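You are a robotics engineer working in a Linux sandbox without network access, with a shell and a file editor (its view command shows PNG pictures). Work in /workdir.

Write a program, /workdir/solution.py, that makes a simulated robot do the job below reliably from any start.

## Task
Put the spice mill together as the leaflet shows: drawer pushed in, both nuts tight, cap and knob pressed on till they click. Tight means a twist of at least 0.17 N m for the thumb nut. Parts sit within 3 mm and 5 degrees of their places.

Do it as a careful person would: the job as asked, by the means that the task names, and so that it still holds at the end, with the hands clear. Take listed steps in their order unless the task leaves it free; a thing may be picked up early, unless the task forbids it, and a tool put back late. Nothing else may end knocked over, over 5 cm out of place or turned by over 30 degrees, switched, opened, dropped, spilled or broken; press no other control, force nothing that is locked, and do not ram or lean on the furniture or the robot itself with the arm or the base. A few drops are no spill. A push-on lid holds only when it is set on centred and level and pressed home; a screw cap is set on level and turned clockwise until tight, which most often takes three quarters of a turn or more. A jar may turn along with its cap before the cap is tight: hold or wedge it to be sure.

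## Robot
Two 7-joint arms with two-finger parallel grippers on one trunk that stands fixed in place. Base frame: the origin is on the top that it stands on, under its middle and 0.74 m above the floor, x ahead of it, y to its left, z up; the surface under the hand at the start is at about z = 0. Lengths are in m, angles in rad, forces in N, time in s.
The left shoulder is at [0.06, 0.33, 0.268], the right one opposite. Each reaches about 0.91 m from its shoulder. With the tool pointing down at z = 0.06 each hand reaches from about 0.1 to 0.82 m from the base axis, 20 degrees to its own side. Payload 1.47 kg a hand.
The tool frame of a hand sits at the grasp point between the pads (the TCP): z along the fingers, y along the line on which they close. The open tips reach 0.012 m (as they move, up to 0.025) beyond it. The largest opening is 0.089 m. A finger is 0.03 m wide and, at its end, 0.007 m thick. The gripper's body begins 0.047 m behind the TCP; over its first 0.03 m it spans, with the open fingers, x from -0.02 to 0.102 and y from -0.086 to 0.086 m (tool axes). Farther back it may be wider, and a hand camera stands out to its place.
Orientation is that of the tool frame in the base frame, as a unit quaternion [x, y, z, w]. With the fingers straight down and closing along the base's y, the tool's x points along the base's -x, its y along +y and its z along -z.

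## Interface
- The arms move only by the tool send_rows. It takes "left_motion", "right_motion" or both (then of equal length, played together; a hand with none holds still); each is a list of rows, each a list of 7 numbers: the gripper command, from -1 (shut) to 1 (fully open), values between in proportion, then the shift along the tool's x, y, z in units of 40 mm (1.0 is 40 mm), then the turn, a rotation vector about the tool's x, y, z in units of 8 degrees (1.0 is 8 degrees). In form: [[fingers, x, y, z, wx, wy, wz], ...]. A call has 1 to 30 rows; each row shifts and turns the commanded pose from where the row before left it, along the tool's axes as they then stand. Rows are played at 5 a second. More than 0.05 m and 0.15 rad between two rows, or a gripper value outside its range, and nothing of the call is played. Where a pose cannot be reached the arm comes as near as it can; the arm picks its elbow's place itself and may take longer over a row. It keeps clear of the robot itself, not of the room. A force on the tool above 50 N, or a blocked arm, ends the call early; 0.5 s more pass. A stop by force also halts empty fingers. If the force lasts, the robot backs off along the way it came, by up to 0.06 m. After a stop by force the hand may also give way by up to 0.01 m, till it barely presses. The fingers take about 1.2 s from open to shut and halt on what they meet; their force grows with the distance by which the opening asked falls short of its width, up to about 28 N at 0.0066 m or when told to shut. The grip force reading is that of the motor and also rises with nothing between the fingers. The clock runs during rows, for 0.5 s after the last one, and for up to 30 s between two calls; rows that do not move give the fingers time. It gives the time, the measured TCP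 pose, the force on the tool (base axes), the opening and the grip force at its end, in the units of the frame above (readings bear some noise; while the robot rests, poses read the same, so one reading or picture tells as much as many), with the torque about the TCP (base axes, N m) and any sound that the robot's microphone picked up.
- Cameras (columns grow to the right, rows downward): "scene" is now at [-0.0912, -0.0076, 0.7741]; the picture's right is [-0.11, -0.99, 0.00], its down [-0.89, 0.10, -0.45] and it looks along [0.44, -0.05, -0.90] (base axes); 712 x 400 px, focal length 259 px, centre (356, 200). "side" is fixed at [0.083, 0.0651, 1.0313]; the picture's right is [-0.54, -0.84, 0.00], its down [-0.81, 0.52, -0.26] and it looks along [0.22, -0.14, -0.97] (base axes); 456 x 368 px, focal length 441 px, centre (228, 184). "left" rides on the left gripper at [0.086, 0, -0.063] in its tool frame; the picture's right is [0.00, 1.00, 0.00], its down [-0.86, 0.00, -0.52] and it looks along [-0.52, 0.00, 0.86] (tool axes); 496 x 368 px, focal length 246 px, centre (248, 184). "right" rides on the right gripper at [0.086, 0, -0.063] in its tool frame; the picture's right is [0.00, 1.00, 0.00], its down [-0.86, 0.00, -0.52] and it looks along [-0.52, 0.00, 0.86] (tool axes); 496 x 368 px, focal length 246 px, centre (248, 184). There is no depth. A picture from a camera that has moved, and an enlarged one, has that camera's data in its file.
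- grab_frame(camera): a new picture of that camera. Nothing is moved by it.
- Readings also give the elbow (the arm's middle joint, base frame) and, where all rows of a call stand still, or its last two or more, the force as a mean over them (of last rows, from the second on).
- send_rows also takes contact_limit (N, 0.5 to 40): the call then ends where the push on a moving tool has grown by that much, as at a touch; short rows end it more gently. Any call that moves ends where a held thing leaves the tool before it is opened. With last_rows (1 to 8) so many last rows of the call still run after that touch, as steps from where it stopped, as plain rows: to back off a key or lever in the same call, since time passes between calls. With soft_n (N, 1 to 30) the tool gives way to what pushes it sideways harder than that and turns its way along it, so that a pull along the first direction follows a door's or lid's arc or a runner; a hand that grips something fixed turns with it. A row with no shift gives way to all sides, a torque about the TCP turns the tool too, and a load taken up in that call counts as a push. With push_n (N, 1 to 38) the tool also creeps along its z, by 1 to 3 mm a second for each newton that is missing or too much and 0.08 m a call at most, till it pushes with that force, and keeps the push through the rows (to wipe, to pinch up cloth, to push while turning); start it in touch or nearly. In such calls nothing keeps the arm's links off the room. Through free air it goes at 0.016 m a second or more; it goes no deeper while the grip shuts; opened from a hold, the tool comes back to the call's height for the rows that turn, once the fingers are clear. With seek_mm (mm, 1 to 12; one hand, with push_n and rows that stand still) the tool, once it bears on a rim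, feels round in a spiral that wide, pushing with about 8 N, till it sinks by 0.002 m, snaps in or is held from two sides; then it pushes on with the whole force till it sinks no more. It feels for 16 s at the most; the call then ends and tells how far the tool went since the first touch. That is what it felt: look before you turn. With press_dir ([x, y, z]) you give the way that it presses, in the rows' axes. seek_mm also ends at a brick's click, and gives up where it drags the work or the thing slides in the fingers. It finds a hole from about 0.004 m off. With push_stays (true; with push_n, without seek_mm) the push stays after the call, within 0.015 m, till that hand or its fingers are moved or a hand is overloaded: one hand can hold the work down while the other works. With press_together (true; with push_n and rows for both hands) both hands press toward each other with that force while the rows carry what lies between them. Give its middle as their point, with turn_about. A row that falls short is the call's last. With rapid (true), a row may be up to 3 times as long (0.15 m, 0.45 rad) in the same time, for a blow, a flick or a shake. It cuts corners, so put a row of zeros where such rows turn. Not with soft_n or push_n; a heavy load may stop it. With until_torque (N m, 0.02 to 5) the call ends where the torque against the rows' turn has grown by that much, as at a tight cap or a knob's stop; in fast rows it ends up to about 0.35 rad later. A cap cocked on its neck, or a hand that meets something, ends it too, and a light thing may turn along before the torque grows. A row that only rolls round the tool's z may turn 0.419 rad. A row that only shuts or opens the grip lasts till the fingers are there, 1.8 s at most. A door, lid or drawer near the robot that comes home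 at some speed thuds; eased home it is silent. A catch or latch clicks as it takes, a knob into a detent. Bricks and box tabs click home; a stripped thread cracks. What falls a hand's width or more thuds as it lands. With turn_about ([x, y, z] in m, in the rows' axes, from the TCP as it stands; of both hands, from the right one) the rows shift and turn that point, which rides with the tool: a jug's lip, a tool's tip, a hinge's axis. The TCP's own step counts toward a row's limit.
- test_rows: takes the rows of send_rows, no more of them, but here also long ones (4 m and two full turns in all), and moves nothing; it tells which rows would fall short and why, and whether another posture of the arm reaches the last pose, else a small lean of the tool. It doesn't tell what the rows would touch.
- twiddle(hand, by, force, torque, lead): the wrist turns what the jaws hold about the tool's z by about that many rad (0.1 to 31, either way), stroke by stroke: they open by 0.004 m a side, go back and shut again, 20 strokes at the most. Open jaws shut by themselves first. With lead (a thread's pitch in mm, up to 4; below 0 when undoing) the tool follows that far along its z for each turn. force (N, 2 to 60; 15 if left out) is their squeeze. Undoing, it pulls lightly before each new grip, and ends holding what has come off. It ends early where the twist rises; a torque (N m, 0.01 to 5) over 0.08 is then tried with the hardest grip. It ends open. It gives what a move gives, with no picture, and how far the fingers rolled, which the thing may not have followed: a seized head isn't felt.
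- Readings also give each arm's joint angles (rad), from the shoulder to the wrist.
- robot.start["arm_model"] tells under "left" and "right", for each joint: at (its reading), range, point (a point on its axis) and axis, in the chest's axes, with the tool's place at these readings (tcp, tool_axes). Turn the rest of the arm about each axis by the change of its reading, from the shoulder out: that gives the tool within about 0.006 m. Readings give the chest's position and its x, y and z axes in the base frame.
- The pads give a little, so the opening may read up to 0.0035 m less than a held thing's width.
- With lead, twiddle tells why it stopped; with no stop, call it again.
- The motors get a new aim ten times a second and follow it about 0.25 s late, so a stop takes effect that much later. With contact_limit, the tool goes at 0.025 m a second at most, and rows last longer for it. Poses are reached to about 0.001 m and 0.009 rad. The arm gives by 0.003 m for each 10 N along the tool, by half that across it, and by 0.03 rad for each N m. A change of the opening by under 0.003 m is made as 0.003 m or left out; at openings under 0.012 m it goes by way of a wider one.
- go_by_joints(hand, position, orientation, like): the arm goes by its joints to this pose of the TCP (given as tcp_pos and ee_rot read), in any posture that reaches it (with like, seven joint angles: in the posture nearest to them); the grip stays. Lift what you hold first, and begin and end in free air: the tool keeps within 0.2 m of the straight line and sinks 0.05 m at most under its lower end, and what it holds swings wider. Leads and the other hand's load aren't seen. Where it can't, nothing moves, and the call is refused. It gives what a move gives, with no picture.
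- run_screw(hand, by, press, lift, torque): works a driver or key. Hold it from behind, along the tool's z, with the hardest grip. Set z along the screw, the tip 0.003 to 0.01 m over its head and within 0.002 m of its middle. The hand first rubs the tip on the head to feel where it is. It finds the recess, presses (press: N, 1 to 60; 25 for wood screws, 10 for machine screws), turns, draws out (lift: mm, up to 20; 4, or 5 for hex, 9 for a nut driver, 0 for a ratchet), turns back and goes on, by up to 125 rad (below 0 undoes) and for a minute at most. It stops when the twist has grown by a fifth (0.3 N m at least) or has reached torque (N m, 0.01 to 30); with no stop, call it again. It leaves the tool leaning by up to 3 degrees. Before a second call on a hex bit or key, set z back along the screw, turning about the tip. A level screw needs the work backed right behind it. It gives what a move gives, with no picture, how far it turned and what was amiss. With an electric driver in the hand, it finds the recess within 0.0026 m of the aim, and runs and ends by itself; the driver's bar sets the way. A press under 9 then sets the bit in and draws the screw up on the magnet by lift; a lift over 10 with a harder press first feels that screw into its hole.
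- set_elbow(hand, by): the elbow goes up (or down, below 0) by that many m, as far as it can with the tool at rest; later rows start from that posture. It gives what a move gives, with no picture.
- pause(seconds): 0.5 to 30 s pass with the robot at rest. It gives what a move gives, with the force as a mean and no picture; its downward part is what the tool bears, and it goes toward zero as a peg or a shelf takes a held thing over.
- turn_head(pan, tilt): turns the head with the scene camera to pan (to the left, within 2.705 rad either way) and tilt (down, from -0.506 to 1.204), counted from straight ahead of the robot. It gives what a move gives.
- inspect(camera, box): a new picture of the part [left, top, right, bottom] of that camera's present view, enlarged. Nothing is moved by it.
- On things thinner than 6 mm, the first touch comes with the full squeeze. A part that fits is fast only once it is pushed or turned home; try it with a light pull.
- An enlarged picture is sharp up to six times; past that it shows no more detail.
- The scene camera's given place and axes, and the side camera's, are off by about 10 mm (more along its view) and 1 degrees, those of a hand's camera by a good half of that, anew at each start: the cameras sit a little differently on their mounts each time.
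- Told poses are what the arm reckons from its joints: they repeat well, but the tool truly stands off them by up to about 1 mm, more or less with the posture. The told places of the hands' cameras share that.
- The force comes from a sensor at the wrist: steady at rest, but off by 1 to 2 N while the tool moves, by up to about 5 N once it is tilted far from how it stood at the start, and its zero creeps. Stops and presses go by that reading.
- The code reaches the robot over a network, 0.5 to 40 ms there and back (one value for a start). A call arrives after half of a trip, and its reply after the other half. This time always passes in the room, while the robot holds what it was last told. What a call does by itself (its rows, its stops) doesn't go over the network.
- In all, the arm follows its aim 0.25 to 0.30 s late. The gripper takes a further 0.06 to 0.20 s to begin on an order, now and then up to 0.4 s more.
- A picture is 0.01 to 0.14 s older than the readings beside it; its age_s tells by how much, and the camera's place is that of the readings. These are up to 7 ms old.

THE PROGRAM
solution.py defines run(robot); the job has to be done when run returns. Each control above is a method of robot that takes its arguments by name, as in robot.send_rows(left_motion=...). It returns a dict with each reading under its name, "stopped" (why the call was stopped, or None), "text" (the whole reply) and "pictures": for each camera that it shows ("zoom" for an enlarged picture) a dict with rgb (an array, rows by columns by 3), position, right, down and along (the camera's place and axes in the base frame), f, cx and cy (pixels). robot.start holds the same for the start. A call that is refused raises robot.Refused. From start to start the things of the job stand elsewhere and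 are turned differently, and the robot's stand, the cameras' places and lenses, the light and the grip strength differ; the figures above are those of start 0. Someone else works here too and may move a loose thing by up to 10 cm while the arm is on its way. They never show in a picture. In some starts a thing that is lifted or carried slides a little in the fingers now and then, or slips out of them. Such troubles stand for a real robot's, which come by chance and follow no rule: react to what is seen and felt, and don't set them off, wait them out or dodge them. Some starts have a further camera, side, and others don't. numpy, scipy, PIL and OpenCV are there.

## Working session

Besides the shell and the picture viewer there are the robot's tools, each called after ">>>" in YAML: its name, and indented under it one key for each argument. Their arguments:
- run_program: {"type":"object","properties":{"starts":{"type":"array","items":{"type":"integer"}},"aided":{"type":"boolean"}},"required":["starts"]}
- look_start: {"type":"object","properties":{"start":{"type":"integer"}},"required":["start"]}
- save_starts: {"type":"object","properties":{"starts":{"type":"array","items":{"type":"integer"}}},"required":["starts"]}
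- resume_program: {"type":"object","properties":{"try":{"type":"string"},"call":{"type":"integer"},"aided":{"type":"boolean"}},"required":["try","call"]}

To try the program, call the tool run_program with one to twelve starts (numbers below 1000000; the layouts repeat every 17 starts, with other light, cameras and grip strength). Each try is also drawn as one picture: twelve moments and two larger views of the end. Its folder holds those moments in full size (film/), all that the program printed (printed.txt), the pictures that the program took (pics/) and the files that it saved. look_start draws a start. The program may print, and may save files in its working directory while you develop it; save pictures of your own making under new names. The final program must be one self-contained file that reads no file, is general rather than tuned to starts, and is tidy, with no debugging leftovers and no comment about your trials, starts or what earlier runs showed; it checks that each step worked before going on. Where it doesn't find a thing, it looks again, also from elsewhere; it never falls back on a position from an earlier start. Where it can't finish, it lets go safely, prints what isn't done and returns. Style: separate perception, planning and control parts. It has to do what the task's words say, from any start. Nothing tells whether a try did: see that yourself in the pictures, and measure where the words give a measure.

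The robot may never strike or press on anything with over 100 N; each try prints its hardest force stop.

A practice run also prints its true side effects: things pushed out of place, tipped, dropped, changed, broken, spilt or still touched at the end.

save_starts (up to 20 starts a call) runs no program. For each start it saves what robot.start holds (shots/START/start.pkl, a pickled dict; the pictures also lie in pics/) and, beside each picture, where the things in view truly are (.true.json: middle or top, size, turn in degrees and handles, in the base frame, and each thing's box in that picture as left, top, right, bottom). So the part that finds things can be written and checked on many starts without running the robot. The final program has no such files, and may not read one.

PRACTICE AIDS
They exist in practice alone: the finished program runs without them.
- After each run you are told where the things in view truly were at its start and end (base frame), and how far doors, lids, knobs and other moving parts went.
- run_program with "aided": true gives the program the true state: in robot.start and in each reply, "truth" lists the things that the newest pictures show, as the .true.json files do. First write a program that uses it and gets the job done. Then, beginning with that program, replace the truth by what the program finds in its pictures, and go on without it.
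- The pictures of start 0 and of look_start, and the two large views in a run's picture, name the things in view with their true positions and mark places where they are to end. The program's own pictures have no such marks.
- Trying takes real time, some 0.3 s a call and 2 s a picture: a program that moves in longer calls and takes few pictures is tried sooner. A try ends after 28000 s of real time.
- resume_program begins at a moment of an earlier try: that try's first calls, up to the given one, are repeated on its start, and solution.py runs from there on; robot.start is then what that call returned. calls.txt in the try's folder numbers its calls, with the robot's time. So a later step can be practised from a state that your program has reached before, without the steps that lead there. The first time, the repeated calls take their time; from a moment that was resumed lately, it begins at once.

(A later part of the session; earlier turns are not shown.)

```bash
cd /workdir && cat src/k_kinematics.py src/l_room.py src/m_grasps.py
```

```text
# ======================================================================================
# Planning: kinematics
# ======================================================================================
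def pointing_down(camera_side, pitch=0.0):
    """Tool axes with the camera toward an azimuth; a positive pitch raises the camera."""
    return turn(camera_side * EZ) @ np.diag([1.0, -1.0, -1.0]) @ turn(pitch * EY)


class Chain:
    """The joints of one arm."""

    def __init__(self, model, chest):
        self.at, self.limits = np.array(model["at"]), np.array(model["range"])
        self.points = chest(model["point"])
        self.axes = np.array([unit(chest.R @ axis) for axis in model["axis"]])
        self.tool = chest * Pose(model["tcp"], orthonormal(np.array(model["tool_axes"]).T))
        self.skews = np.cross(np.eye(3)[None], self.axes[:, None])
        self.squares = self.skews @ self.skews

    def forward(self, joints):
        """The tool's pose, and a point on each joint's axis with that axis."""
        by = (joints - self.at)[:, None, None]
        turns = np.eye(3) + np.sin(by) * self.skews + (1 - np.cos(by)) * self.squares
        shifts = self.points - np.einsum("ijk,ik->ij", turns, self.points)
        R, p = np.eye(3), np.zeros(3)
        points, axes = np.empty((7, 3)), np.empty((7, 3))
        for i in range(7):
            points[i], axes[i] = R @ self.points[i] + p, R @ self.axes[i]
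            p, R = p + R @ shifts[i], R @ turns[i]
        return Pose(p, R) * self.tool, points, axes

    def twist(self, joints):
        """How far the wrist is turned about the tool's z from the middle of its range."""
        return joints[6] * np.sign(self.axes[6] @ self.tool.R[:, 2])

    def limbs(self, joints):
        """The links from the shoulder to the gripper, each as its two ends and its radius."""
        tool, points, axes = self.forward(joints)
        shoulder = points[0] - np.sign(points[0, 1]) * 55 * MM * axes[1]
        forearm = points[4] + axes[4] * (axes[4] @ (points[3] - points[4])) * 0.75
        knees = [points[0] - 70 * MM * EZ, shoulder, points[0] + 0.7 * (points[2] - points[0]), points[3], forearm,
                 points[4], points[6] - 70 * MM * tool.R[:, 2], tool([0, 0, -0.13])]
        return list(zip(knees, knees[1:], np.array([56, 56, 58, 58, 52, 52, 45]) * MM))

    def follow(self, pose, joints, swivel=None, margin=0.14):
        """Joint angles near the given ones that reach the pose, or None."""
        weights = np.array([1, 1, 1, 0.3, 0.3, 0.3])
        low, high = self.limits[:, 0] + margin, self.limits[:, 1] - margin
        for count in range(40):
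            tool, points, axes = self.forward(joints)
            error = np.r_[pose.p - tool.p, cv2.Rodrigues(pose.R @ tool.R.T)[0].ravel()] * weights
            jacobian = np.hstack([cross(axes, tool.p - points), axes]).T * weights[:, None]
            inverse = jacobian.T @ np.linalg.inv(jacobian @ jacobian.T + 1e-5 * np.eye(6))
            step = inverse @ error
            if swivel is not None and count < 25:
                step += (np.eye(7) - inverse @ jacobian)[2] * (swivel - joints[2])
            moved = np.clip(joints + step * min(1, 0.4 / max(np.abs(step).max(), 1e-9)), low, high)
            joints, change = moved, np.abs(moved - joints).max()
            if change < 2e-3:
                break
        return joints if norm(error) < 1.5 * MM else None

    def solve(self, pose):
        """Joint angles with the elbow up and the wrist least twisted that reach the pose, or None."""
        wrist = pose.p - 0.15 * pose.R[:, 2] - self.points[0]
        if norm(wrist) > 0.77:
            return None
        found = []
        for twist, bend in ((0, 1.2), (1.4, 1.4), (-1.4, 1.4), (0, -0.6))[:1 if pose.R[2, 2] < -0.85 else 4]:
            seed = np.array([azimuth(wrist) * self.axes[0, 2], -0.2, 0, 2.1, twist, bend, 0])
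            tool, _, axes = self.forward(seed)
            side = turn_between(pose.R[:, 2], tool.R[:, 2]) @ pose.R[:, 0]
            seed[6] = np.clip(np.arctan2(cross(tool.R[:, 0], side) @ axes[6], tool.R[:, 0] @ side), -2.8, 2.8)
            found.append(self.follow(pose, seed, swivel=0.0))
        return min((q for q in found if q is not None), key=lambda q: abs(q[2]) + abs(q[4]), default=None)

    def body(self, joints):
        """Things that stand for the arm's links."""
        return [Thing(Mesh(cylinder(radius / MM, -0.6 * radius / MM, (norm(end - start) + 0.6 * radius) / MM, ROBOT, sides=8)),
                      Pose(start, turn_between(EZ, end - start + 1e-9 * EZ))) for start, end, radius in self.limbs(joints)]
# ======================================================================================
# Planning: room for the hand and the arm
# ======================================================================================
class Boxes:
    """A hand as boxes in the tool's frame: six for the fingers, then its body, and last what it holds."""

    def __init__(self, opening, load=None):
        half, tip = opening / 2 / MM, tip_reach(opening) / MM
        body = [((-16, 16), (s * half, s * (half + 24)), (-47, tip - 40)) for s in (-1, 1)]
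        body += [((-20, 20), (-50 - 0.82 * half, 50 + 0.82 * half), (-110, -47)), ((-37, 37), (-50, 50), (-170, -70)),
                 ((20, 102), (-28, 28), (-100, -47)), ((-55, -20), (-35, 35), (-125, -85))]
        if load is not None:
            body.append(np.c_[load.cloud.min(0), load.cloud.max(0)] / MM)
        self.ranges = np.sort(np.array(finger_boxes(opening) + body, float)) * MM
        middles, halves = self.ranges.mean(2), np.ptp(self.ranges, axis=2) / 2
        self.corners = middles[:, None] + CUBE * halves[:, None]
        self.middles, self.halves = (a.T[..., None].astype(np.float32) for a in (middles, halves))
        self.needs = np.where(np.arange(len(middles)) < 6, 1 * MM, 3 * MM).astype(np.float32)[:, None]
        low, high = self.corners.min((0, 1))[:, None], self.corners.max((0, 1))[:, None]
        self.middle, self.half = ((low + high) / 2).astype(np.float32), ((high - low) / 2 + 3 * MM).astype(np.float32)

    def gaps(self, tool, points, enough):
        """Which of the points may be nearer to the boxes than enough, and how far they are beyond what is needed."""
        points = (tool.R.T @ points.T - (tool.p @ tool.R)[:, None]).astype(np.float32)
        near = np.flatnonzero(np.logical_and.reduce(abs(points - self.middle) < self.half + enough))
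        gaps = abs(points.take(near, 1)[:, None] - self.middles) - self.halves
        return near, (np.maximum(np.maximum(gaps[0], gaps[1]), gaps[2]) - self.needs).min(0)

    def gap(self, tool, points, enough=8 * MM):
        return float(self.gaps(tool, points, enough)[1].min(initial=enough))

    def body(self, tool):
        """A thing that stands for the gripper's body."""
        return Thing(Mesh(*(block(*box / MM, ROBOT) for box in self.ranges[6:12])), tool)


@functools.lru_cache(256)
def empty_hand(opening):
    return Boxes(opening)


class Room:
    """The things that a hand must keep clear of, as points sorted into cells."""
    CELL = 16 * MM

    def __init__(self, things):
        self.boards = [thing for thing in things if thing.kind is CUTTING_BOARD]
        self.points = np.vstack([thing.cloud for thing in things if thing.kind is not CUTTING_BOARD])
        self.tree, self.out_of_reach = cKDTree(self.points), set()
        cells = np.floor(self.points / self.CELL).astype(int)
        _, firsts, self.cell_of = np.unique(cells @ [1, 1000, 1000000], return_index=True, return_inverse=True)
        self.cells = (cells[firsts] + 0.5) * self.CELL

    def for_hand(self, tool, boxes, enough=8 * MM):
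        """The room that the hand has to spare; below zero it collides. The tips may go close to the ground."""
        corners = tool(boxes.corners)
        heights = (corners[..., 2] - ground(corners, self.boards)).min(1)
        if heights[:6].min() < 0.6 * MM or heights[6:].min() < 4 * MM:
            return -1.0
        near, gaps = boxes.gaps(tool, self.cells, enough + 0.87 * self.CELL)
        close = np.zeros(len(self.cells), bool)
        close[near[gaps < enough + 0.87 * self.CELL]] = True
        return min(heights[6:].min() - 4 * MM, boxes.gap(tool, self.points.compress(close[self.cell_of], 0), enough))

    def for_arm(self, chain, joints):
        """The room that the links from the elbow on have to spare."""
        balls = np.vstack([np.linspace(np.r_[start, radius], np.r_[end, radius], 6)
                           for start, end, radius in chain.limbs(joints)[3:]])
        gaps = np.minimum(self.tree.query(balls[:, :3], distance_upper_bound=0.1)[0], balls[:, 2] - BOARD_TOP)
        return (gaps - balls[:, 3]).min() - 5 * MM


def swept_gap(sweep, points):
    """The least gap between the points and a sweep, which is a list of tool poses with their boxes."""
    return min((boxes.gap(tool, points) for tool, boxes in sweep), default=np.inf)
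# ======================================================================================
# Planning: where parts can be held
# ======================================================================================
class Handle:
    """An upright patch on which the pads may bear, in mm. The fingers close across it at each of its yaws."""

    def __init__(self, width, zs, xs=(0, 0), at=(0, 0, 0), yaws=range(0, 360, 15), cost=0.0):
        self.width, self.at, self.yaws, self.cost = width * MM, np.array(at) * MM, np.array(yaws) * DEG, cost
        self.patch = np.array([(x, 0, z) for x in np.linspace(*xs, 5) for z in np.linspace(*zs, 25)]) * MM

    def holds(self):
        """Tool poses, before the yaw, in which the pads cover enough of the patch; each with its cost."""
        middle = self.patch.mean(0)
        for R in (pointing_down(0, pitch * DEG) for pitch in range(-180, 180, 15)):
            x, _, z = ((self.patch - middle) @ R).T
            for tips in np.arange(z.max() + 7 * MM, z.min() + 4.9 * MM, -max(MM, np.ptp(z) / 10)):
                for aside in np.array([0, 5, -5, 9, -9]) * MM:
                    held = (abs(x - aside) < 13.5 * MM) & (z < tips - 1.4 * MM) & (z > tips - 37 * MM)
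                    extent = np.hypot(np.ptp(x[held]), np.ptp(z[held])) if held.any() else 0
                    if extent > 4 * MM:
                        cost = (max(0, 1 - extent / (14 * MM)) + abs(aside) / (40 * MM)
                                + np.hypot(x[held].mean(), z[held].mean()) / (60 * MM))
                        yield Pose(middle + R @ [aside, 0, tips - tip_reach(self.width)], R), self.cost + cost


HANDLES = {
    DRAWER: [Handle(width, (14, 33), xs=(-12, 12), at=(x, 18, 0), yaws=(90, 270), cost=cost)
             for width, x, cost in ((80, 0, 0), (5.2, 37.4, 1.5), (5.2, -37.4, 1.5))],
    SPINDLE: [Handle(10, (50, 86)), Handle(34, (4, 11), cost=4)],
    RING: [Handle(55, (16.5, 24.5)), Handle(40.7, (0.5, 15), cost=0.5)],
    HOPPER: [Handle(22.6, (40, 51.5)), Handle(67.6, (0.5, 15), cost=1)],
    NUT: [Handle(23.4, (10.5, 21)), Handle(15.7, (0.5, 10), cost=0.7)],
    WHEEL: [Handle(32.8, (0.5, 7.8))],
    CRANK: [Handle(22, (0.5, 11.5)), Handle(8, (8, 24), at=(82, 0, 0), cost=2)],
    CAP: [Handle(20, (0.5, 15.5))],
    KNOB: [Handle(29.7, (25.5, 34)), Handle(19.8, (1, 19))],
}


class Grasp:
    """The tool's pose in a part's frame. Grasps of one family differ only by a spin that does not show."""

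    def __init__(self, pose, width, family=None):
        self.pose, self.width, self.family = pose, width, family

    def load(self, kind):
        """The part in the tool's frame."""
        return Thing.of(kind, self.pose.inverse())


@functools.cache
def grasp_table(kind):
    """All grasps of a kind, as arrays of places, turns, widths, costs and families."""
    rows = []
    for handle in HANDLES[kind]:
        spins = [level(handle.at, yaw) for yaw in handle.yaws]
        for pose, cost in handle.holds():
            first, fits = len(rows), None
            for k, tool in enumerate(spin * pose for spin in spins):
                if fits is None or not kind.is_round:
                    fits = empty_hand(handle.width + 3 * MM).gap(tool, kind.mesh.cloud) >= 0
                if fits:
                    rows.append((tool.p, tool.R, handle.width, cost, first + k * (not kind.is_round)))
    return [np.array(column) for column in zip(*rows)]


def safe_tilt(kind):
    """How far a part may lean as it is let go, and still rock onto its foot."""
    foot = kind.mesh.points[kind.mesh.points[:, 2] < 0.1 * MM]
    return min(0.5 * np.arctan2(np.ptp(foot[:, :2], axis=0).min() / 2, kind.mesh.middle[2]), 20 * DEG)
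```

```bash
cd /workdir && cat src/n_planner.py
```

```text
# ======================================================================================
# Planning: what a hand is to do
# ======================================================================================
SIDES = {"left": 1, "right": -1}
LENS, SIGHT = np.array([86, 0, -63]) * MM, turn(-27 * DEG * EY) @ EZ
KNOB_STACK = 48 * MM
LIFT = [0.015 * EZ, 0.04 * EZ, 0.075 * EZ]
# Where the left hand surveys the table from: its place, its camera's side and its pitch in degrees.
OVERLOOKS = [((0.40, 0.20, 0.38), 0, 8), ((0.36, 0.27, 0.36), -90, 15), ((0.30, 0.08, 0.36), -30, -5)]


def looking_at(point, distance, camera_side, pitch):
    R = pointing_down(camera_side, pitch)
    return Pose(point - R @ (LENS + distance * SIGHT), R)


def cheapest(options, plan, patience=24):
    """The cheapest of the first plans that are found. An option is a cost and the planning function's arguments."""
    best = None
    for cost, *arguments in sorted(options, key=lambda option: option[0]):
        if patience == 0 or best and cost >= best.cost:
            break
        if found := plan(*arguments):
            found, patience = copy.copy(found), patience - 1
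            found.cost += cost
            best = found if not best or found.cost < best.cost else best
    return best


class Stance:
    """How an arm brings its tool to a pose: from the last of the offsets of its way, where it has these joints."""

    def __init__(self, side, tool, way, joints, opening=None, cost=0.0):
        self.side, self.tool, self.way, self.joints = side, tool, way, joints
        self.opening, self.cost = opening, cost

    @property
    def poses(self):
        return [self.tool] + [self.tool.shifted(offset) for offset in self.way]

    @property
    def start(self):
        return self.poses[-1]


class Transfer:
    """A grasp, the stance in which it is taken, and the stance in which the part is let go."""

    def __init__(self, grasp, take, leave):
        self.grasp, self.take, self.leave, self.cost = grasp, take, leave, take.cost + leave.cost


class Planner:
    def __init__(self, chains, scene):
        self.chains, self.scene = chains, scene
        self.rests = {side: self.in_the_open(side, (0.27, 0.5, 0.38), 0, 0) for side in SIDES}
        resting = {side: chains[side].body(rest.joints) + [empty_hand(WIDEST).body(rest.tool)]
                   for side, rest in self.rests.items()}
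        self.arms = {side: resting[other] + [Thing(Mesh(cylinder(72, -80, 75, ROBOT)), Pose(chains[side].points[0]))]
                     for side, other in itertools.permutations(SIDES)}
        self.barred, self.leeway, self.busy = [], 0.0, None

    def in_the_open(self, side, place, camera_side, pitch):
        """A stance high over the table, given as for the left arm."""
        tool = Pose(np.array(place) * [1, SIDES[side], 1], pointing_down(SIDES[side] * camera_side * DEG, pitch * DEG))
        return Stance(side, tool, [], self.chains[side].solve(tool))

    def bar(self, stance):
        """Rule out a stance that did not work, and those close to it."""
        self.barred.append((stance.side, stance.tool))

    def rooms(self, things):
        return {side: Room(things + self.arms[side]) for side in SIDES}

    def strain(self, side, p, R):
        """How awkward tool poses are for an arm."""
        out = (p - 0.15 * R[..., 2] - self.chains[side].points[0])[..., :2]
        reach = np.linalg.norm(out, axis=-1)
        return (4 * (reach - 0.42) ** 2 + 0.1 * (1 - dots(out, R[..., :2, 0]) / reach) + 2.2 * (1 + R[..., 2, 2])
                + 0.15 * (side != self.busy))

    def reach(self, side, tool, way, room):
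        """The stance for a tool pose and its way, if the arm can take it."""
        if any(side == other and norm(tool.step_to(pose) * np.repeat([1, 0.06], 3)) < 0.025 for other, pose in self.barred):
            return None
        key = side, *np.rint(np.r_[tool.p * 60, tool.R.ravel() * 8, np.ravel(way) * 60])
        if key in room.out_of_reach:
            return None
        chain = self.chains[side]
        joints, cost = chain.solve(tool), 0.0
        for offset in [0 * EZ, *way]:
            joints = joints if joints is None else chain.follow(tool.shifted(offset), joints)
            if joints is None or room.for_arm(chain, joints) < 0:
                room.out_of_reach.add(key)
                return None
            cost = max(cost, 0.15 * abs(joints[4]) + 3 * max(0, 0.4 - abs(joints[5])) + max(0, joints[3] - 2.75) * 3)
        return Stance(side, tool, way, joints, cost=cost)

    def stance(self, side, tool, way, width, room, gripped=(), spares=(16 * MM, 8 * MM)):
        """The stance in which the fingers open and shut on something of a width, if there is room for it."""
        shut = room.for_hand(tool, empty_hand(width))
        if shut < -self.leeway:
            return None
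        gaps = {}
        for opening in (min(width + spare, WIDEST) for spare in spares):
            gap, boxes = shut, empty_hand(opening)
            for pose in (tool.shifted(offset) for offset in [0 * EZ, *way]):
                if gap >= -self.leeway:
                    gap = min([gap, room.for_hand(pose, boxes)] + [boxes.gap(pose, thing.cloud) for thing in gripped])
            gaps[opening] = gap
            if gap > 3 * MM:
                break
        opening = max(gaps, key=gaps.get)
        stance = self.reach(side, tool, way, room) if gaps[opening] >= -self.leeway else None
        if stance:
            stance.opening = opening
            stance.cost += 1.5 * max(0, 1 - gaps[opening] / (7 * MM)) ** 2
        return stance

    def transfer(self, thing, leaving, upright):
        """The best way to take a thing such that leaving(side, grasp) finds a stance to let it go in."""
        places, turns, widths, costs, families = grasp_table(thing.kind)
        p, R = thing.pose(places), thing.pose.R @ turns
        low = p[:, 2] + R[:, 2, 2] * tip_reach(widths) - abs(R[:, 2, 0]) * 15.6 * MM - abs(R[:, 2, 1]) * widths / 2
        floor = ground(thing.corners, self.scene.fixed).min()
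        likely = np.flatnonzero((R[:, 2, 2] < -0.38) & (abs(R[:, 2, 1]) < 0.5) & (low > floor))
        rooms, leaves = self.rooms(self.scene.without(thing)), {}
        lifts = (0.015, 0.04, 0.075 if thing.middle[2] < CASE_TOP else 0.11)

        def plan(side, k):
            grasp = Grasp(Pose(places[k], turns[k]), widths[k], (side, families[k]))
            if leaves.get(grasp.family, True) is None:
                return None
            tool = thing.pose * grasp.pose
            up = unit(EZ - tool.R[2, 1] * tool.R[:, 1])
            take = self.stance(side, tool, [up * lift for lift in lifts], grasp.width, rooms[side], [thing])
            if take and grasp.family not in leaves:
                leaves[grasp.family] = leaving(side, grasp)
            return take and leaves[grasp.family] and Transfer(grasp, take, leaves[grasp.family])

        costs = costs[likely] + (R[likely, 2, 1] / 0.25) ** 2 + upright * (1 + turns[likely, 2, 2])
        return cheapest([(cost, side, k) for side in SIDES for cost, k in
                         zip(costs + self.strain(side, p[likely], R[likely]), likely)], plan, 40)

    def seating(self, seat, side, grasp, room):
        """The stance in which a held part is let go at its seat."""
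        place, short = self.scene.place_of(seat), seat.short * (seat.kind is DRAWER)
        if seat.kind is NUT and (grasp.pose.R[2, 2] > -0.98 or norm(grasp.pose.p[:2]) > 7 * MM):
            return None
        way = [place.R @ (seat.way - short) * share for share in (0.25, 0.5, 1)]
        way.append(way[-1] + 0.04 * EZ)

        def plan(pose, tool):
            part = [] if seat.kind is DRAWER else [Thing.of(seat.kind, pose)]
            stance = self.stance(side, tool, way, grasp.width, room, part, (12 * MM, 8 * MM))
            if stance and seat.kind is NUT:
                stance.roll = self.free_roll(stance, place.p, room)
                stance.cost += 1 - 0.15 * stance.roll + norm(grasp.pose.p[:2]) / (5 * MM)
                return stance if stance.roll > 1.5 else None
            return stance

        poses = [place * level(short, yaw) for yaw in seat.yaws]
        return cheapest([(self.strain(side, tool.p, tool.R), pose, tool)
                         for pose in poses if (tool := pose * grasp.pose).R[2, 2] < 0.1], plan, 24 if seat.kind is NUT else 8)

    def free_roll(self, stance, axis, room):
        """How far the tool can turn clockwise about the upright through a point."""
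        most = 2.7 - self.chains[stance.side].twist(stance.joints)
        for angle in np.arange(0.2, most, 0.2):
            if room.for_hand(stance.tool.turned(-angle * EZ, axis), empty_hand(stance.opening)) < 0:
                return angle - 0.2
        return most

    def screwing(self, seat, nut):
        """The stance in which the upright tool begins a stroke on a nut that is at its seat."""
        rooms, handle = self.rooms(self.scene.without(nut)), HANDLES[NUT][0]
        grasp = Grasp(Pose((11 * MM + tip_reach(handle.width)) * EZ, pointing_down(0)), handle.width)
        return cheapest([(0, side) for side in SIDES], lambda side: self.seating(seat, side, grasp, rooms[side]))

    def seat_rooms(self):
        """The rooms at the mill, once whatever lies loose in the way is cleared."""
        return self.rooms(self.scene.fixed + self.scene.mill)

    def mounting(self, thing, seat):
        rooms = self.seat_rooms()
        return self.transfer(thing, lambda side, grasp: self.seating(seat, side, grasp, rooms[side]), True)

    def sweep(self, stance, load=None):
        """What the hand and its load pass through in a stance."""
        boxes = Boxes(stance.opening, load)
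        return [(pose, boxes) for pose in stance.poses]

    def in_the_way(self, sweep, things):
        return [thing for thing in things if thing.kind is not CUTTING_BOARD and swept_gap(sweep, thing.cloud) < 4 * MM]

    def free_spots(self, thing, sweep):
        """Level places in easy reach where a thing can lie clear of all else and of a sweep, each with its cost."""
        others, offsets = self.scene.without(thing), thing.mesh.points - thing.mesh.middle
        radius = max(np.linalg.norm(offsets[:, :2], axis=1).max(), offsets[:, 2].max())
        spots = np.array([(x, y, 0) for x in np.arange(0.13, 0.55, 0.015) for y in np.arange(-0.45, 0.45, 0.015)])
        around = np.array([heading(angle) for angle in np.arange(8) * np.pi / 4])
        heights = ground(spots[:, None] + around * (radius + 8 * MM), others)
        spots[:, 2] = heights[:, 0]
        points = Room(others).points
        gaps, far = (cKDTree(points[(points[:, 2] > low) & (points[:, 2] < 0.13), :2]).query(spots[:, :2])[0]
                     for low in (-1, 0.07))
        reach = np.max([-abs(np.linalg.norm((spots - chain.points[0])[:, :2], axis=1) - 0.36)
                        for chain in self.chains.values()], 0)
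        costs = (2 * np.maximum(0, 1 - (gaps - radius) / 0.05) ** 2 + 2 * np.maximum(0, 1 - far / 0.13) ** 2
                 + 20 * reach ** 2 + 0.5 * np.linalg.norm(spots - thing.middle, axis=1) + 0.3 * (spots[:, 2] < BOARD_TOP))
        shape = np.vstack([around * share * (radius + 0.015) + z * EZ
                           for share in (0.5, 1) for z in np.linspace(0.005, 2 * radius, 3)])
        found = []
        for k in np.argsort(costs):
            if (np.ptp(heights[k]) == 0 and gaps[k] > radius + 0.012 and spots[k, 2] < CASE_TOP
                    and all(norm(spots[k] - spot) > 0.028 for _, spot in found) and swept_gap(sweep, spots[k] + shape) > 0):
                found.append((costs[k], spots[k]))
                if len(found) == 24:
                    break
        return found

    def setting_down(self, kind, side, grasp, upright, spots, room):
        """The stance in which a held part is set down on one of the spots, upright or else on its side."""
        def askew(pitch):
            tilt = Pose(R=pointing_down(0, pitch) @ grasp.pose.R.T).tilt
            return tilt / safe_tilt(kind) if upright else abs(tilt - (97 if kind is SPINDLE else 90) * DEG) / (12 * DEG)

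        options = []
        for pitch in np.arange(-30, 61, 5) * DEG:
            part = Thing.of(kind, Pose(R=pointing_down(0, pitch)) * grasp.pose.inverse())
            tool = Pose(-np.r_[part.middle[:2], part.cloud[:, 2].min()], pointing_down(0, pitch))
            heights = tool(empty_hand(grasp.width).corners)[..., 2].min(1)
            drop = max(0, MM - heights[:6].min(), 6 * MM - heights[6:].min())
            if askew(pitch) <= 1 and drop < (6 if upright else 12) * MM:
                tools = [(cost, level(spot + drop * EZ, yaw) * tool) for cost, spot in spots for yaw in np.arange(12) * 30 * DEG]
                options += [(cost + askew(pitch) ** 2 + drop / (4 * MM) + self.strain(side, pose.p, pose.R), pose)
                            for cost, pose in tools]
        return cheapest(options, lambda tool: self.stance(side, tool, LIFT, grasp.width, room,
                                                          [Thing.of(kind, tool * grasp.pose.inverse())]), 3)

    def shifting(self, thing, upright, sweep):
        """A transfer that leaves the thing on a free spot."""
        spots, rooms = self.free_spots(thing, sweep), self.rooms(self.scene.without(thing))
        return self.transfer(thing, lambda side, grasp: self.setting_down(thing.kind, side, grasp, upright, spots, rooms[side]), upright)

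    def pushing(self, knob):
        """A transfer of the drawer's knob from where it is to where it belongs."""
        rooms, place = self.rooms(self.scene.fixed + [self.scene.case]), self.scene.place_of(SEATS[0])
        over = place.R @ [0, -8 * MM, tip_reach(DRAWER_KNOB_WIDTH) - 7 * MM]

        def plan(side, R):
            take, leave = (self.stance(side, Pose(point + over, R), LIFT, DRAWER_KNOB_WIDTH, rooms[side])
                           for point in (knob, place(DRAWER_KNOB + 1.5 * MM * EZ)))
            return take and leave and Transfer(None, take, leave)

        turns = [pointing_down(place.yaw + angle) for angle in (np.pi / 2, -np.pi / 2)]
        return cheapest([(self.strain(side, knob, R), side, R) for side in SIDES for R in turns], plan)

    def gripping(self, point, width, yaws, gripped, spares=(16 * MM, 8 * MM)):
        """The stance of an upright tool whose tips shut about a point, with the camera toward one of the yaws."""
        rooms = self.rooms(self.scene.without(*gripped))
        tools = [Pose(point + tip_reach(width) * EZ, pointing_down(yaw)) for yaw in yaws]
        return cheapest([(self.strain(side, tool.p, tool.R), side, tool) for side in SIDES for tool in tools],
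                        lambda side, tool: self.stance(side, tool, [0.02 * EZ, 0.06 * EZ], width, rooms[side], (), spares))

    def pinching(self, crank, knob):
        """The stance of a level tool with one finger under the crank's end and the other over the knob."""
        rooms, options = self.rooms(self.scene.without(crank, knob)), []
        frame = level(crank.pose.p, crank.pose.yaw)
        for side, angle, sense in itertools.product(SIDES, np.arange(-90, 91, 15) * DEG, (1, -1)):
            y, z = sense * EZ, -frame.R @ heading(angle)
            middle = frame([CRANK_PIN[0], 0, KNOB_STACK / 2 - MM]) - z * (tip_reach(KNOB_STACK) - 13 * MM)
            options.append((0.3 * angle ** 2, side, Pose(middle, np.c_[cross(y, z), y, z])))

        def plan(side, tool):
            way = [-tool.R[:, 2] * 0.025, -tool.R[:, 2] * 0.055, -tool.R[:, 2] * 0.055 + 0.09 * EZ]
            return self.stance(side, tool, way, KNOB_STACK, rooms[side], [crank, knob], [18 * MM])

        return cheapest(options, plan)

    def drawer_can_go_in(self, case):
        """Whether, with the case at a pose, a hand has room to put the drawer in and to pinch the knob on."""
        trial = copy.copy(self)
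        trial.scene = copy.copy(self.scene)
        trial.scene.mill, trial.scene.loose, trial.barred = [Thing.of(CASE, case)], [], []
        rooms = trial.seat_rooms()
        grasps = [Grasp(Pose((0, 0.014, 0.013 + tip_reach(0.08)), pointing_down(s * np.pi / 2)), 0.08) for s in (1, -1)]
        stances = [(grasp, trial.seating(SEATS[0], side, grasp, rooms[side])) for side in SIDES for grasp in grasps]
        return (any(stance and not self.in_the_way(self.sweep(stance, grasp.load(DRAWER)), self.scene.fixed)
                    for grasp, stance in stances)
                and trial.pinching(*(Thing.of(seat.kind, case * Pose(seat.place)) for seat in (SEATS[-3], SEATS[-1]))))

    def turning_case(self):
        """The stance in which the case is gripped to turn its front to the robot, and the sweep of that turn."""
        case, rooms = self.scene.case, self.rooms(self.scene.fixed)
        inward = unit((self.scene.first(CUTTING_BOARD).pose.p - case.pose.p) * EX)

        def plan(side, grasp, shift, angle):
            moved = case.pose.shifted(shift)
            path = [case.pose] + [moved.turned(angle * share * EZ) for share in np.linspace(0, 1, 19)]
            tools = [pose * grasp.pose for pose in path]
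            boxes = Boxes(grasp.width, grasp.load(CASE))
            sweep = [(tool, boxes) for tool in tools]
            if self.in_the_way(sweep, self.scene.fixed):
                return None
            stance = self.reach(side, tools[0], [0.02 * EZ, 0.07 * EZ], rooms[side])
            joints = stance and stance.joints
            for tool in tools:
                joints = joints if joints is None else self.chains[side].follow(tool, joints, swivel=0.0, margin=0.25)
            if joints is None or not self.drawer_can_go_in(path[-1]):
                return None
            stance.opening, stance.grasp, stance.sweep = grasp.width + 9 * MM, grasp, sweep
            return stance

        grasps = [Grasp(Pose((0, edge * 0.037, 0.067 + tip_reach(0.043)), pointing_down(camera)), 0.043)
                  for edge in (1, -1) for camera in (0, np.pi)]
        facing = wrap(-np.pi / 2 - case.pose.yaw)
        shifts = [inward * x + EY * y for x in (0, 0.015, 0.03, 0.045) for y in (0, 0.02, -0.02)]
        return cheapest([(10 * norm(shift) + 0.1 * abs(angle + off) + abs(off), side, grasp, shift, angle + off)
                         for side in SIDES for grasp in grasps for shift in shifts for off in (0, 0.5, -0.5)
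                         for angle in (facing, facing - np.sign(facing) * 2 * np.pi) if abs(angle) < 4], plan, 3)

    def over_board(self, side, along):
        """A stance in which the hand's camera sees its fingers against the board."""
        R, point = pointing_down(0, 25 * DEG), self.scene.first(CUTTING_BOARD).middle + [-0.02, SIDES[side] * along, 0]
        return self.reach(side, Pose(point + R @ unit(LENS) * 0.2, R), [], self.rooms(self.scene.things)[side])

    def viewpoint(self, thing, earlier, sides=SIDES):
        """A stance from which a hand's camera sees a thing well, and from elsewhere than the earlier eyes."""
        others, rooms = self.scene.without(thing), self.rooms(self.scene.things)
        boxes, middle = empty_hand(WIDEST), thing.middle
        points = thing.pose(thing.mesh.surface(30)[0])
        options = []
        for side, yaw, pitch, far in itertools.product(sides, np.arange(16) * np.pi / 8, (-12, 5, 22), (0, 0.07)):
            tool = looking_at(middle, max(0.19, 2.8 * thing.mesh.radius) + far, yaw, pitch * DEG)
            alike = max((unit(tool(LENS) - middle) @ unit(eye - middle) for eye in earlier), default=0)
            end_on = abs(tool.R @ SIGHT @ thing.pose.R[:, 2]) if thing.kind is CAP else 1
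            cost = 5 * far + 0.01 * pitch + 0.12 + 3 * max(alike, 0) ** 4 + 4 * max(0.6 - end_on, 0)
            options.append((cost + self.strain(side, tool.p, tool.R), side, tool))

        def plan(side, tool):
            stance = self.reach(side, tool, [], rooms[side]) if rooms[side].for_hand(tool, boxes, 20 * MM) > 15 * MM else None
            if stance:
                stance.cost += 4 * (met_behind(tool(LENS), points, others)[0] < -2 * MM).mean()
            return stance

        return cheapest(options, plan, 20)

    def route(self, side, joints, boxes, stance):
        """How far to rise here and over the stance for the joints to go straight between; the joints there."""
        chain, room = self.chains[side], Room(self.scene.things + self.arms[side])
        rises = (0, 0.04, 0.08, 0.14, 0.2)
        here, there = ({rise: chain.follow(chain.forward(q)[0].raised(rise), q, margin=0.03) for rise in rises}
                       for q in (joints, stance.joints))

        def is_free(a, b):
            steps = int(max(np.abs(b - a)[:4].max() / 0.03, np.abs(b - a).max() / 0.12)) + 2
            for share in np.linspace(0, 1, steps)[1:-1]:
                q = a + (b - a) * share
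                needed = min(15 * MM, 3 * MM * min(share, 1 - share) * steps)
                if room.for_hand(chain.forward(q)[0], boxes, 20 * MM) < needed or room.for_arm(chain, q) < 0:
                    return False
            return True

        for up, down in sorted(itertools.product(rises, rises), key=sum):
            if here[up] is not None and there[down] is not None and is_free(here[up], there[down]):
                return up, down, there[down]
        return None
```

```bash
cd /workdir && cat src/o_control.py src/p_mover.py
```

```text
# ======================================================================================
# Control: the robot's hands and head
# ======================================================================================
class Setback(Exception):
    """Something went wrong that a new try may mend."""


def plain(values):
    return [float(value) for value in values]


class Hand:
    """One arm. Its aim is the commanded pose of the tool; its load is a thing in the tool's frame."""

    def __init__(self, rig, side, chain, start):
        self.rig, self.side, self.chain, self.camera = rig, side, chain, Camera(0.005, 0.01)
        self.read(start)
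        self.aim, self.asked, self.load, self.width = self.pose, WIDEST, None, 0.0
        self.stance = self.source = None
        self.lens = View.of(self.camera, [[start["pictures"][side]]], [])
        self.mount = self.pose.inverse() * self.lens.told

    def read(self, reply):
        if self.side + "_tcp_pos" in reply:
            position, quaternion, self.force, self.torque, self.joints, opening = (
                np.array(reply[f"{self.side}_{name}"], float)
                for name in ("tcp_pos", "ee_rot", "force", "moment", "joint angles", "opening"))
            self.pose, self.opening = Pose(position, Rotation.from_quat(quaternion).as_matrix()), float(opening)

    @property
    def held(self):
        return Thing.of(self.load.kind, self.pose * self.load.pose)

    def holds(self, width):
        """Whether the shut fingers stand as they would on something of this width."""
        return max(width - 5 * MM, 0.6 * MM) < self.opening < width + 3.5 * MM

    def finish(self, reply, goal):
        """Take note of how a move ended; returns why it was stopped, if it was."""
        self.aim = self.pose if reply["stopped"] else goal
        if self.load and self.opening < max(0.6 * self.width - 3 * MM, 0.6 * MM):
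            lost, self.load = self.load, None
            raise Setback(f"the {lost.kind.name} slipped out of the fingers")
        return reply["stopped"]

    def play(self, poses, **options):
        """Send the tool through the poses, one row each."""
        for first in range(0, len(poses), 30):
            some = poses[first:first + 30]
            rows = [plain([2 * self.asked / WIDEST - 1, *a.local(b.p) / 0.04, *turn_vector(a.R.T @ b.R) / (8 * DEG)])
                    for a, b in zip([self.aim, *some], some)]
            if stopped := self.finish(self.rig.call("send_rows", **{self.side + "_motion": rows}, **options), some[-1]):
                return stopped
        return None

    def line(self, goal, step, angle=0.12):
        way = self.aim.step_to(goal)
        count = int(max(norm(way[:3]) / step, norm(way[3:]) / angle)) + 1
        return [self.aim.stepped(way * (k + 1) / count) for k in range(count)]

    def goal_for(self, target):
        """The aim that brings the tool to the target, should it stand clearly off its aim now."""
        off = self.pose.step_to(self.aim)
        return target.stepped(off * np.repeat([norm(off[:3]) > 2 * MM, norm(off[3:]) > 0.02], 3))

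    def follow(self, poses):
        if stopped := self.play(poses):
            raise Setback(stopped)

    def move(self, target, step=25 * MM):
        self.follow(self.line(self.goal_for(target), step))

    def nudge(self, by, step=25 * MM):
        self.follow(self.line(self.aim.shifted(by), step))

    def feel(self, target, limit=3.0, step=2 * MM):
        """Go toward the target till something is touched; tells whether it was."""
        return bool(self.play(self.line(self.goal_for(target), step), contact_limit=limit))

    def roll(self, angle, step=0.4, **options):
        """Turn the tool about its own axis."""
        count = int(abs(angle) / step) + 1
        return self.play([self.aim * level((0, 0, 0), angle * (k + 1) / count) for k in range(count)], **options)

    def swing(self, target, joints):
        reply = self.rig.call("go_by_joints", hand=self.side, position=plain(target.p),
                              orientation=plain(Rotation.from_matrix(target.R).as_quat()), like=plain(joints))
        if stopped := self.finish(reply, target):
            raise Setback(stopped)

    def set_opening(self, opening):
        if opening != self.asked:
            self.asked, self.load = min(opening, WIDEST), None
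            self.play([self.aim] * (3 if opening == 0 else 1))

    def look(self, points, margin):
        """An enlarged view of what lies about the points."""
        self.rig.call("pause", seconds=0.5)
        self.lens.told = self.pose * self.mount
        pixels = self.lens.project((np.reshape(points, (-1, 1, 3)) + CUBE * margin * 0.7).reshape(-1, 3))
        size = np.array(self.lens.rgb.shape[1::-1])
        low, high = np.clip(pixels.min(0), 0, size), np.clip(pixels.max(0), 0, size)
        extent = size * np.clip(((high - low) / size).max(), 1 / 6, 1)
        corner = np.clip((low + high - extent) / 2, 0, size - extent)
        return self.rig.view(self.side, corner, extent)


class Rig:
    """The robot as a whole, and the sounds that it has heard."""

    def __init__(self, robot):
        start = robot.start
        chest = Pose(start["chest position"], orthonormal(np.array(start["chest axes"]).T))
        self.robot, self.sounds, self.head = robot, "", Camera(0.01, 0.017)
        self.hands = {side: Hand(self, side, Chain(start["arm_model"][side], chest), start) for side in SIDES}
        self.sizes = {name: np.array(picture["rgb"].shape[1::-1]) for name, picture in start["pictures"].items()}

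    def call(self, control, **arguments):
        try:
            reply = getattr(self.robot, control)(**arguments)
        except self.robot.Refused as refusal:
            raise Setback(str(refusal)) from None
        for hand in self.hands.values():
            hand.read(reply)
        self.sounds += str(reply.get("heard") or "")
        return reply

    def view(self, name, corner, extent, columns=1, rows=1):
        """What a camera sees, from enlarged pictures of the given extent that are laid side by side."""
        corner, extent = np.rint(corner).astype(int), np.floor(extent).astype(int)
        tiles = [[self.call("inspect", camera=name, box=np.r_[corner + extent * [c, r], corner + extent * [c + 1, r + 1]]
                            .clip(0, np.tile(self.sizes[name], 2)).tolist())["pictures"]["zoom"]
                  for c in range(columns)] for r in range(rows)]
        body = []
        for side, hand in self.hands.items():
            body += [Thing(finger_mesh(hand.opening), hand.pose), *hand.chain.body(hand.joints)[:5]]
            if side != name:
                body += [empty_hand(hand.opening).body(hand.pose), *hand.chain.body(hand.joints)[5:]]
        return View.of(self.hands[name].camera if name in self.hands else self.head, tiles, body)

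    def head_view(self, tilt):
        self.call("turn_head", pan=0.0, tilt=tilt)
        size = self.sizes["scene"]
        return self.view("scene", size * [1 / 8, 1 / 4], size / 4, 3, 2)

    def wide_view(self, side):
        self.call("pause", seconds=0.5)
        return self.view(side, (0, 0), self.sizes[side] / 2, 2, 2)
# ======================================================================================
# Control: going to stances, taking parts up, and working them in
# ======================================================================================
PECKS = [heading(angle)[:2] * radius * MM for radius, count in ((0, 1), (0.7, 5), (1.4, 7), (2.2, 9))
         for angle in radius + np.arange(count) * 2 * np.pi / count]
GIVE = 0.2 * MM  # how far the tool yields to each newton from the side


class Mover:
    """Moves one arm at a time; the other waits at its side."""

    def __init__(self, rig, planner):
        self.rig, self.planner, self.scene = rig, planner, planner.scene

    def go(self, hand, stance):
        if stance.opening is not None and not hand.load:
            hand.set_opening(min(hand.asked, max(stance.opening, 15 * MM)))
        route = self.planner.route(hand.side, hand.joints, Boxes(hand.opening, hand.load), stance)
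        if route is None:
            return False
        up, down, joints = route
        if up:
            hand.nudge(up * EZ)
        hand.swing(stance.start.raised(down), joints)
        if down:
            hand.nudge(-down * EZ, 15 * MM)
        hand.stance = stance
        if stance.opening is not None and not hand.load:
            hand.set_opening(stance.opening)
        return True

    def park(self, hand):
        rest = self.planner.rests[hand.side]
        if norm(hand.pose.step_to(rest.tool)) > 0.03 and not self.go(hand, rest):
            hand.nudge(max(rest.tool.p[2] + 0.03 - hand.pose.p[2], 0) * EZ)
            hand.swing(rest.tool, rest.joints)
            hand.stance = rest

    def travel(self, stance):
        """Bring a hand to where the way of a stance begins, and return that hand."""
        if not stance:
            raise Setback("there is no room for the hand")
        hand, self.planner.busy = self.rig.hands[stance.side], stance.side
        for other in self.rig.hands.values():
            if other is not hand:
                self.park(other)
        try:
            if not self.go(hand, stance):
                self.park(hand)
                if not self.go(hand, stance):
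                    raise Setback("there is no free way for the arm")
        except Setback:
            self.planner.bar(stance)
            raise
        return hand

    def withdraw(self, hand):
        """Go back along the way of the hand's stance; without a load, let go of whatever is gripped."""
        stance = hand.stance
        if stance and stance.way:
            if not hand.load:
                hand.set_opening(stance.opening)
            corner, start = stance.poses[-2:]
            for goal, leg in ((corner, unit(stance.way[-2])), (start, unit(start.p - corner.p))):
                if (left := (goal.p - hand.pose.p) @ leg) > 2 * MM:
                    hand.nudge(left * leg, 12 * MM)

    def close_in(self, hand, tool):
        """Feel the way from the start of the hand's stance to a tool pose."""
        for goal, step in ((tool.shifted(hand.stance.way[-2]), 5 * MM), (tool, 3.5 * MM)):
            if hand.feel(goal, 4, step) and norm(hand.pose.p - goal.p) > 2 * MM:
                self.planner.bar(hand.stance)
                raise Setback("the hand met something on its way")

    def grip(self, hand, width):
        hand.set_opening(0)
        if not hand.holds(width):
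            raise Setback("the fingers did not shut on the part")

    def pick(self, hand, thing, grasp):
        self.close_in(hand, thing.pose * grasp.pose)
        self.grip(hand, grasp.width)
        self.scene.loose.remove(thing)
        hand.load, hand.width, hand.source = grasp.load(thing.kind), grasp.width, hand.stance
        self.withdraw(hand)

    def release(self, hand, among):
        """Let go of the load, which then counts among the given things, and go straight up from it."""
        thing, stance = hand.held, hand.stance
        among.append(thing)
        hand.set_opening(stance.opening)
        if unit(stance.way[0]) @ EZ < 0.5:
            hand.stance = Stance(hand.side, hand.pose, [0.04 * EZ, 0.08 * EZ], hand.joints, stance.opening)
        self.withdraw(hand)
        return thing

    def put_down(self, stance):
        hand = self.travel(stance)
        if not hand.feel(stance.poses[1], 4, 5 * MM):
            hand.feel(stance.tool, 3, 3 * MM)
        return self.release(hand, self.scene.loose)

    def work_in(self, hand, tool, out, limit=3.0, overrun=2.5 * MM):
        """Feel the load home to a tool pose against the direction out: yield to its guides, peck round on an edge."""
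        across = turn_between(EZ, out)[:, :2]
        calm, best, offset = hand.force, np.inf, np.zeros(2)
        for _ in range(40):
            hand.feel(tool.shifted(across @ offset - overrun * out), limit)
            left, aside = (hand.pose.p - tool.p) @ out, (hand.force - calm) @ across
            if left < 3 * MM:
                return
            if left < best - MM:
                best, centre, pecks, yields = left, offset, iter(PECKS), 0
            if norm(aside) > 1.2 and yields < 4:
                offset = centre = (hand.pose.p - tool.p) @ across + GIVE * aside
                yields += 1
            elif (peck := next(pecks, None)) is not None:
                offset = centre + peck
            else:
                break
            hand.nudge(1.5 * MM * out)
            hand.feel(tool.shifted(across @ offset + (left + 1.5 * MM) * out), limit)
        raise Setback(f"the {hand.load.kind.name} does not go into its place")

    def come_clear(self):
        """After a setback: back out, and put what is held where it was taken from."""
        for hand in self.rig.hands.values():
            self.withdraw(hand)
            if hand.load:
                self.put_down(hand.source)
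```

```bash
cd /workdir && cat src/q_lookout.py
```

```text
# ======================================================================================
# Control: looking
# ======================================================================================
SEEN = 0.4  # the agreement from which a thing counts as seen
HEAD_TILT = 1.12


class Lookout:
    """Takes the cameras where they are needed, and keeps the scene up to date."""

    def __init__(self, rig, mover):
        self.rig, self.mover, self.planner, self.scene = rig, mover, mover.planner, mover.scene
        self.mill_lost, self.set_ups = False, 0

    def overview(self, overlooks):
        """Wide views of the table: the head's, then the hands'."""
        for hand in self.rig.hands.values():
            self.mover.park(hand)
        views = [self.rig.head_view(HEAD_TILT)]
        for side, overlook in itertools.product(SIDES, overlooks):
            self.mover.travel(self.planner.in_the_open(side, *overlook))
            views.append(self.rig.wide_view(side))
        return views

    def close_views(self, thing, margin, sides=(SIDES, SIDES), shown=None):
        views = []
        for choice in sides:
            if stance := self.planner.viewpoint(thing, [view.pose.p for view in views], choice):
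                views.append(self.mover.travel(stance).look((shown or thing).corners, margin))
        if not views:
            raise Setback(f"no camera can get near the {thing.kind.name}")
        return views

    def calibrate(self, hand):
        """Learn how the hand's camera sits, from its own fingers."""
        before, tries = dict(vars(hand.camera)), []
        for stance in filter(None, (self.planner.over_board(hand.side, along) for along in (0.2, 0.11, 0.27))):
            self.mover.travel(stance)
            sightings = []
            for opening in (55 * MM, 20 * MM):
                hand.set_opening(opening)
                fingers = Thing.of(Kind("fingers", finger_mesh(hand.opening), (0, 0, 0), 15), hand.pose)
                view = hand.look(fingers.corners, 3 * MM)
                view.body = []
                sightings.append((fingers, view))
            vars(hand.camera).update(before)
            tries.append((calibrate_on_fingers(hand.camera, sightings), dict(vars(hand.camera))))
            if tries[-1][0] > 0.72:
                break
        vars(hand.camera).update(max(tries, key=lambda entry: entry[0], default=(0, before))[1])

    def set_up(self):
        """Find what stands on the table, and correct the cameras by it."""
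        scene, hands = self.scene, list(self.rig.hands.values())
        scene.__init__()
        for camera in [self.rig.head] + [hand.camera for hand in hands]:
            camera.__init__(*camera.doubt[::3])
        self.set_ups += 1
        head, *views = wide = self.overview(OVERLOOKS[:self.set_ups])
        frame = list(scene.fixed)
        board = self.required(find_level(CUTTING_BOARD, views, frame), "board")
        balance_colours(wide, board, frame)
        scene.fixed.append(board)
        for hand in hands[::-1]:
            self.calibrate(hand)
        case = self.required(find_level(CASE, views, scene.things), "case")
        scene.mill.append(case)
        board.pose = self.required(find_level(CUTTING_BOARD, views, frame + [case], [board.middle]), "board").pose
        aim_camera(head, [case, board], frame)
        scene.fixed += filter(None, find_surroundings(board, wide, scene.things))

        close = self.close_views(case, 15 * MM, [["left"], ["left"], ["right"], ["right"]])
        doubt = level_doubt(0.01, 0.05)
        adjust([(case, close + views, doubt, 0.6 * MM), (board, views, doubt, 0.6 * MM)], scene.things, 8 * MM,
               [hand.camera for hand in hands])
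        face_case(case, close, scene.without(case))
        self.required(agreement(case, close, scene.things)[0] > SEEN, "case")
        adjust([(thing, [head], np.repeat([0.3 * MM, 0.001], 3), 0.3 * MM) for thing in (case, board)], scene.things,
               6 * MM, [self.rig.head])
        adjust([(thing, wide, doubt, 0.5 * MM) for thing in scene.fixed[len(frame):]], scene.things, 6 * MM)
        self.find_parts(wide)

    @staticmethod
    def required(found, name):
        if not found:
            raise Setback(f"the {name} was not found")
        return found

    def find_parts(self, views, sought=None, barred=()):
        """Look in the views for all parts that are not accounted for; most thoroughly for the one sought."""
        for kind in SEARCH_ORDER:
            for _ in range(sum(s.kind is kind for s in SEATS) - sum(t.kind is kind for t in self.scene.things)):
                thing = find_part(kind, views, self.scene.things, kind is sought, barred if kind is sought else ())
                if thing and agreement(thing, views, self.scene.things)[0] > 0.3:
                    self.scene.loose.append(thing)

    def review(self, overlooks=OVERLOOKS[:1], sought=None, barred=()):
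        """Look the table over again: follow the mill, forget what is gone and find what is missing."""
        scene, views = self.scene, self.overview(overlooks)
        mill = scene.whole_mill()
        adjust([(mill, views, level_doubt(5 * MM, 0.05), 0.5 * MM)], scene.fixed, 6 * MM)
        if self.mill_lost or agreement(mill, views, scene.fixed + scene.loose)[0] < SEEN:
            mill = self.required(find_level(mill.kind, views, scene.fixed), "mill")
            face_case(mill, views, scene.fixed)
            scene.move_mill(mill.pose)
            self.mill_lost = False
        shares = [agreement(thing, views, scene.things) for thing in scene.loose]
        scene.loose = [thing for thing, (share, length) in zip(scene.loose, shares) if share > SEEN or length < 0.02]
        self.find_parts(views, sought, barred)

    def examine(self, thing):
        """Fit a loose part from close by; forget it if it is not there."""
        try:
            share = refit_part(thing, self.close_views(thing, 12 * MM + 0.5 * thing.kind.radius), self.scene.without(thing))
        except Setback:
            share = 0.0
        if share < SEEN:
            self.scene.loose.remove(thing)
        return share >= SEEN

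    def get(self, kind, near):
        """A loose part of the kind, seen from close by. If there is none it is sought, each time from more places."""
        barred = []
        for search in range(5):
            if search:
                self.review(OVERLOOKS[:search], kind if search > 1 else None, barred if search < 4 else ())
            for thing in sorted((t for t in self.scene.loose if t.kind is kind), key=lambda t: norm(t.middle - near)):
                spot = thing.pose(kind.lump)
                if self.examine(thing):
                    return thing
                barred.append(spot)
        raise Setback(f"the {kind.name} was not found")

    def confirm(self, hand, thing):
        """See from the hand that is about to take a part that it is still there, and just where."""
        view, others, before = hand.look(thing.corners, 10 * MM), self.scene.without(thing), thing.pose
        is_level = abs(before.R[2, 2]) > 0.9999
        doubt = level_doubt(MM, 0.02) if is_level else doubt_about(thing, thing.middle, [0.7 * MM] * 3, [0.02] * 3)
        adjust([(thing, [view], doubt, 0.2 * MM)], others, 2 * MM)
        share, length = agreement(thing, [view], others)
        if share < 0.8 * SEEN and length > 0.02:
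            self.scene.loose.remove(thing)
            raise Setback(f"the {thing.kind.name} is no longer where it was")

    def check_load(self, hand):
        """See how the part lies in the fingers."""
        held = hand.held
        if refit_load(held, hand.pose, hand.look(held.corners, 8 * MM), self.scene.things) < 0.7 * SEEN:
            raise Setback(f"the {held.kind.name} does not lie well in the fingers")
        hand.load = Thing.of(held.kind, hand.pose.inverse() * held.pose)

    def follow_mill(self, mill, views, others):
        if refit_mill(mill, views, self.scene.fixed + self.scene.loose + others) < SEEN:
            self.mill_lost = True
            raise Setback("the mill is no longer where it was")
        self.scene.move_mill(mill.pose)

    def check_mill(self, hand):
        """See from this hand just where the mill stands."""
        mill = self.scene.whole_mill()
        self.follow_mill(mill, [hand.look(mill.corners, 0)], [hand.held] if hand.load else [])

    def inspect_mill(self, *parts):
        """Fit parts of the mill anew, against the rest of it. Returns the agreement of the first."""
        scene, rest = self.scene, self.scene.whole_mill(but=parts[0])
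        views = self.close_views(parts[0], 0, shown=scene.whole_mill())
        apart = [] if parts[0] is scene.case else [parts[0]]
        self.follow_mill(rest, views, apart)
        for view in views:
            steady(view, rest, scene.fixed + scene.loose + apart)
        for thing in parts:
            if thing.kind is DRAWER:
                refit_drawer(thing, scene.case, views, scene.without(thing))
            elif thing.kind is SPINDLE:
                adjust([(thing, views, np.r_[[0.2 * MM] * 3, 0.03, 0.03, 1e-3], 0.15 * MM)], scene.things, 4 * MM)
            elif thing.kind is not CASE:
                adjust([(thing, views, doubt_about(thing, thing.middle, [2 * MM] * 3, [0.04] * 3), 0.15 * MM)],
                       scene.things, 4 * MM)
        return agreement(parts[0], views, scene.things)[0]
```

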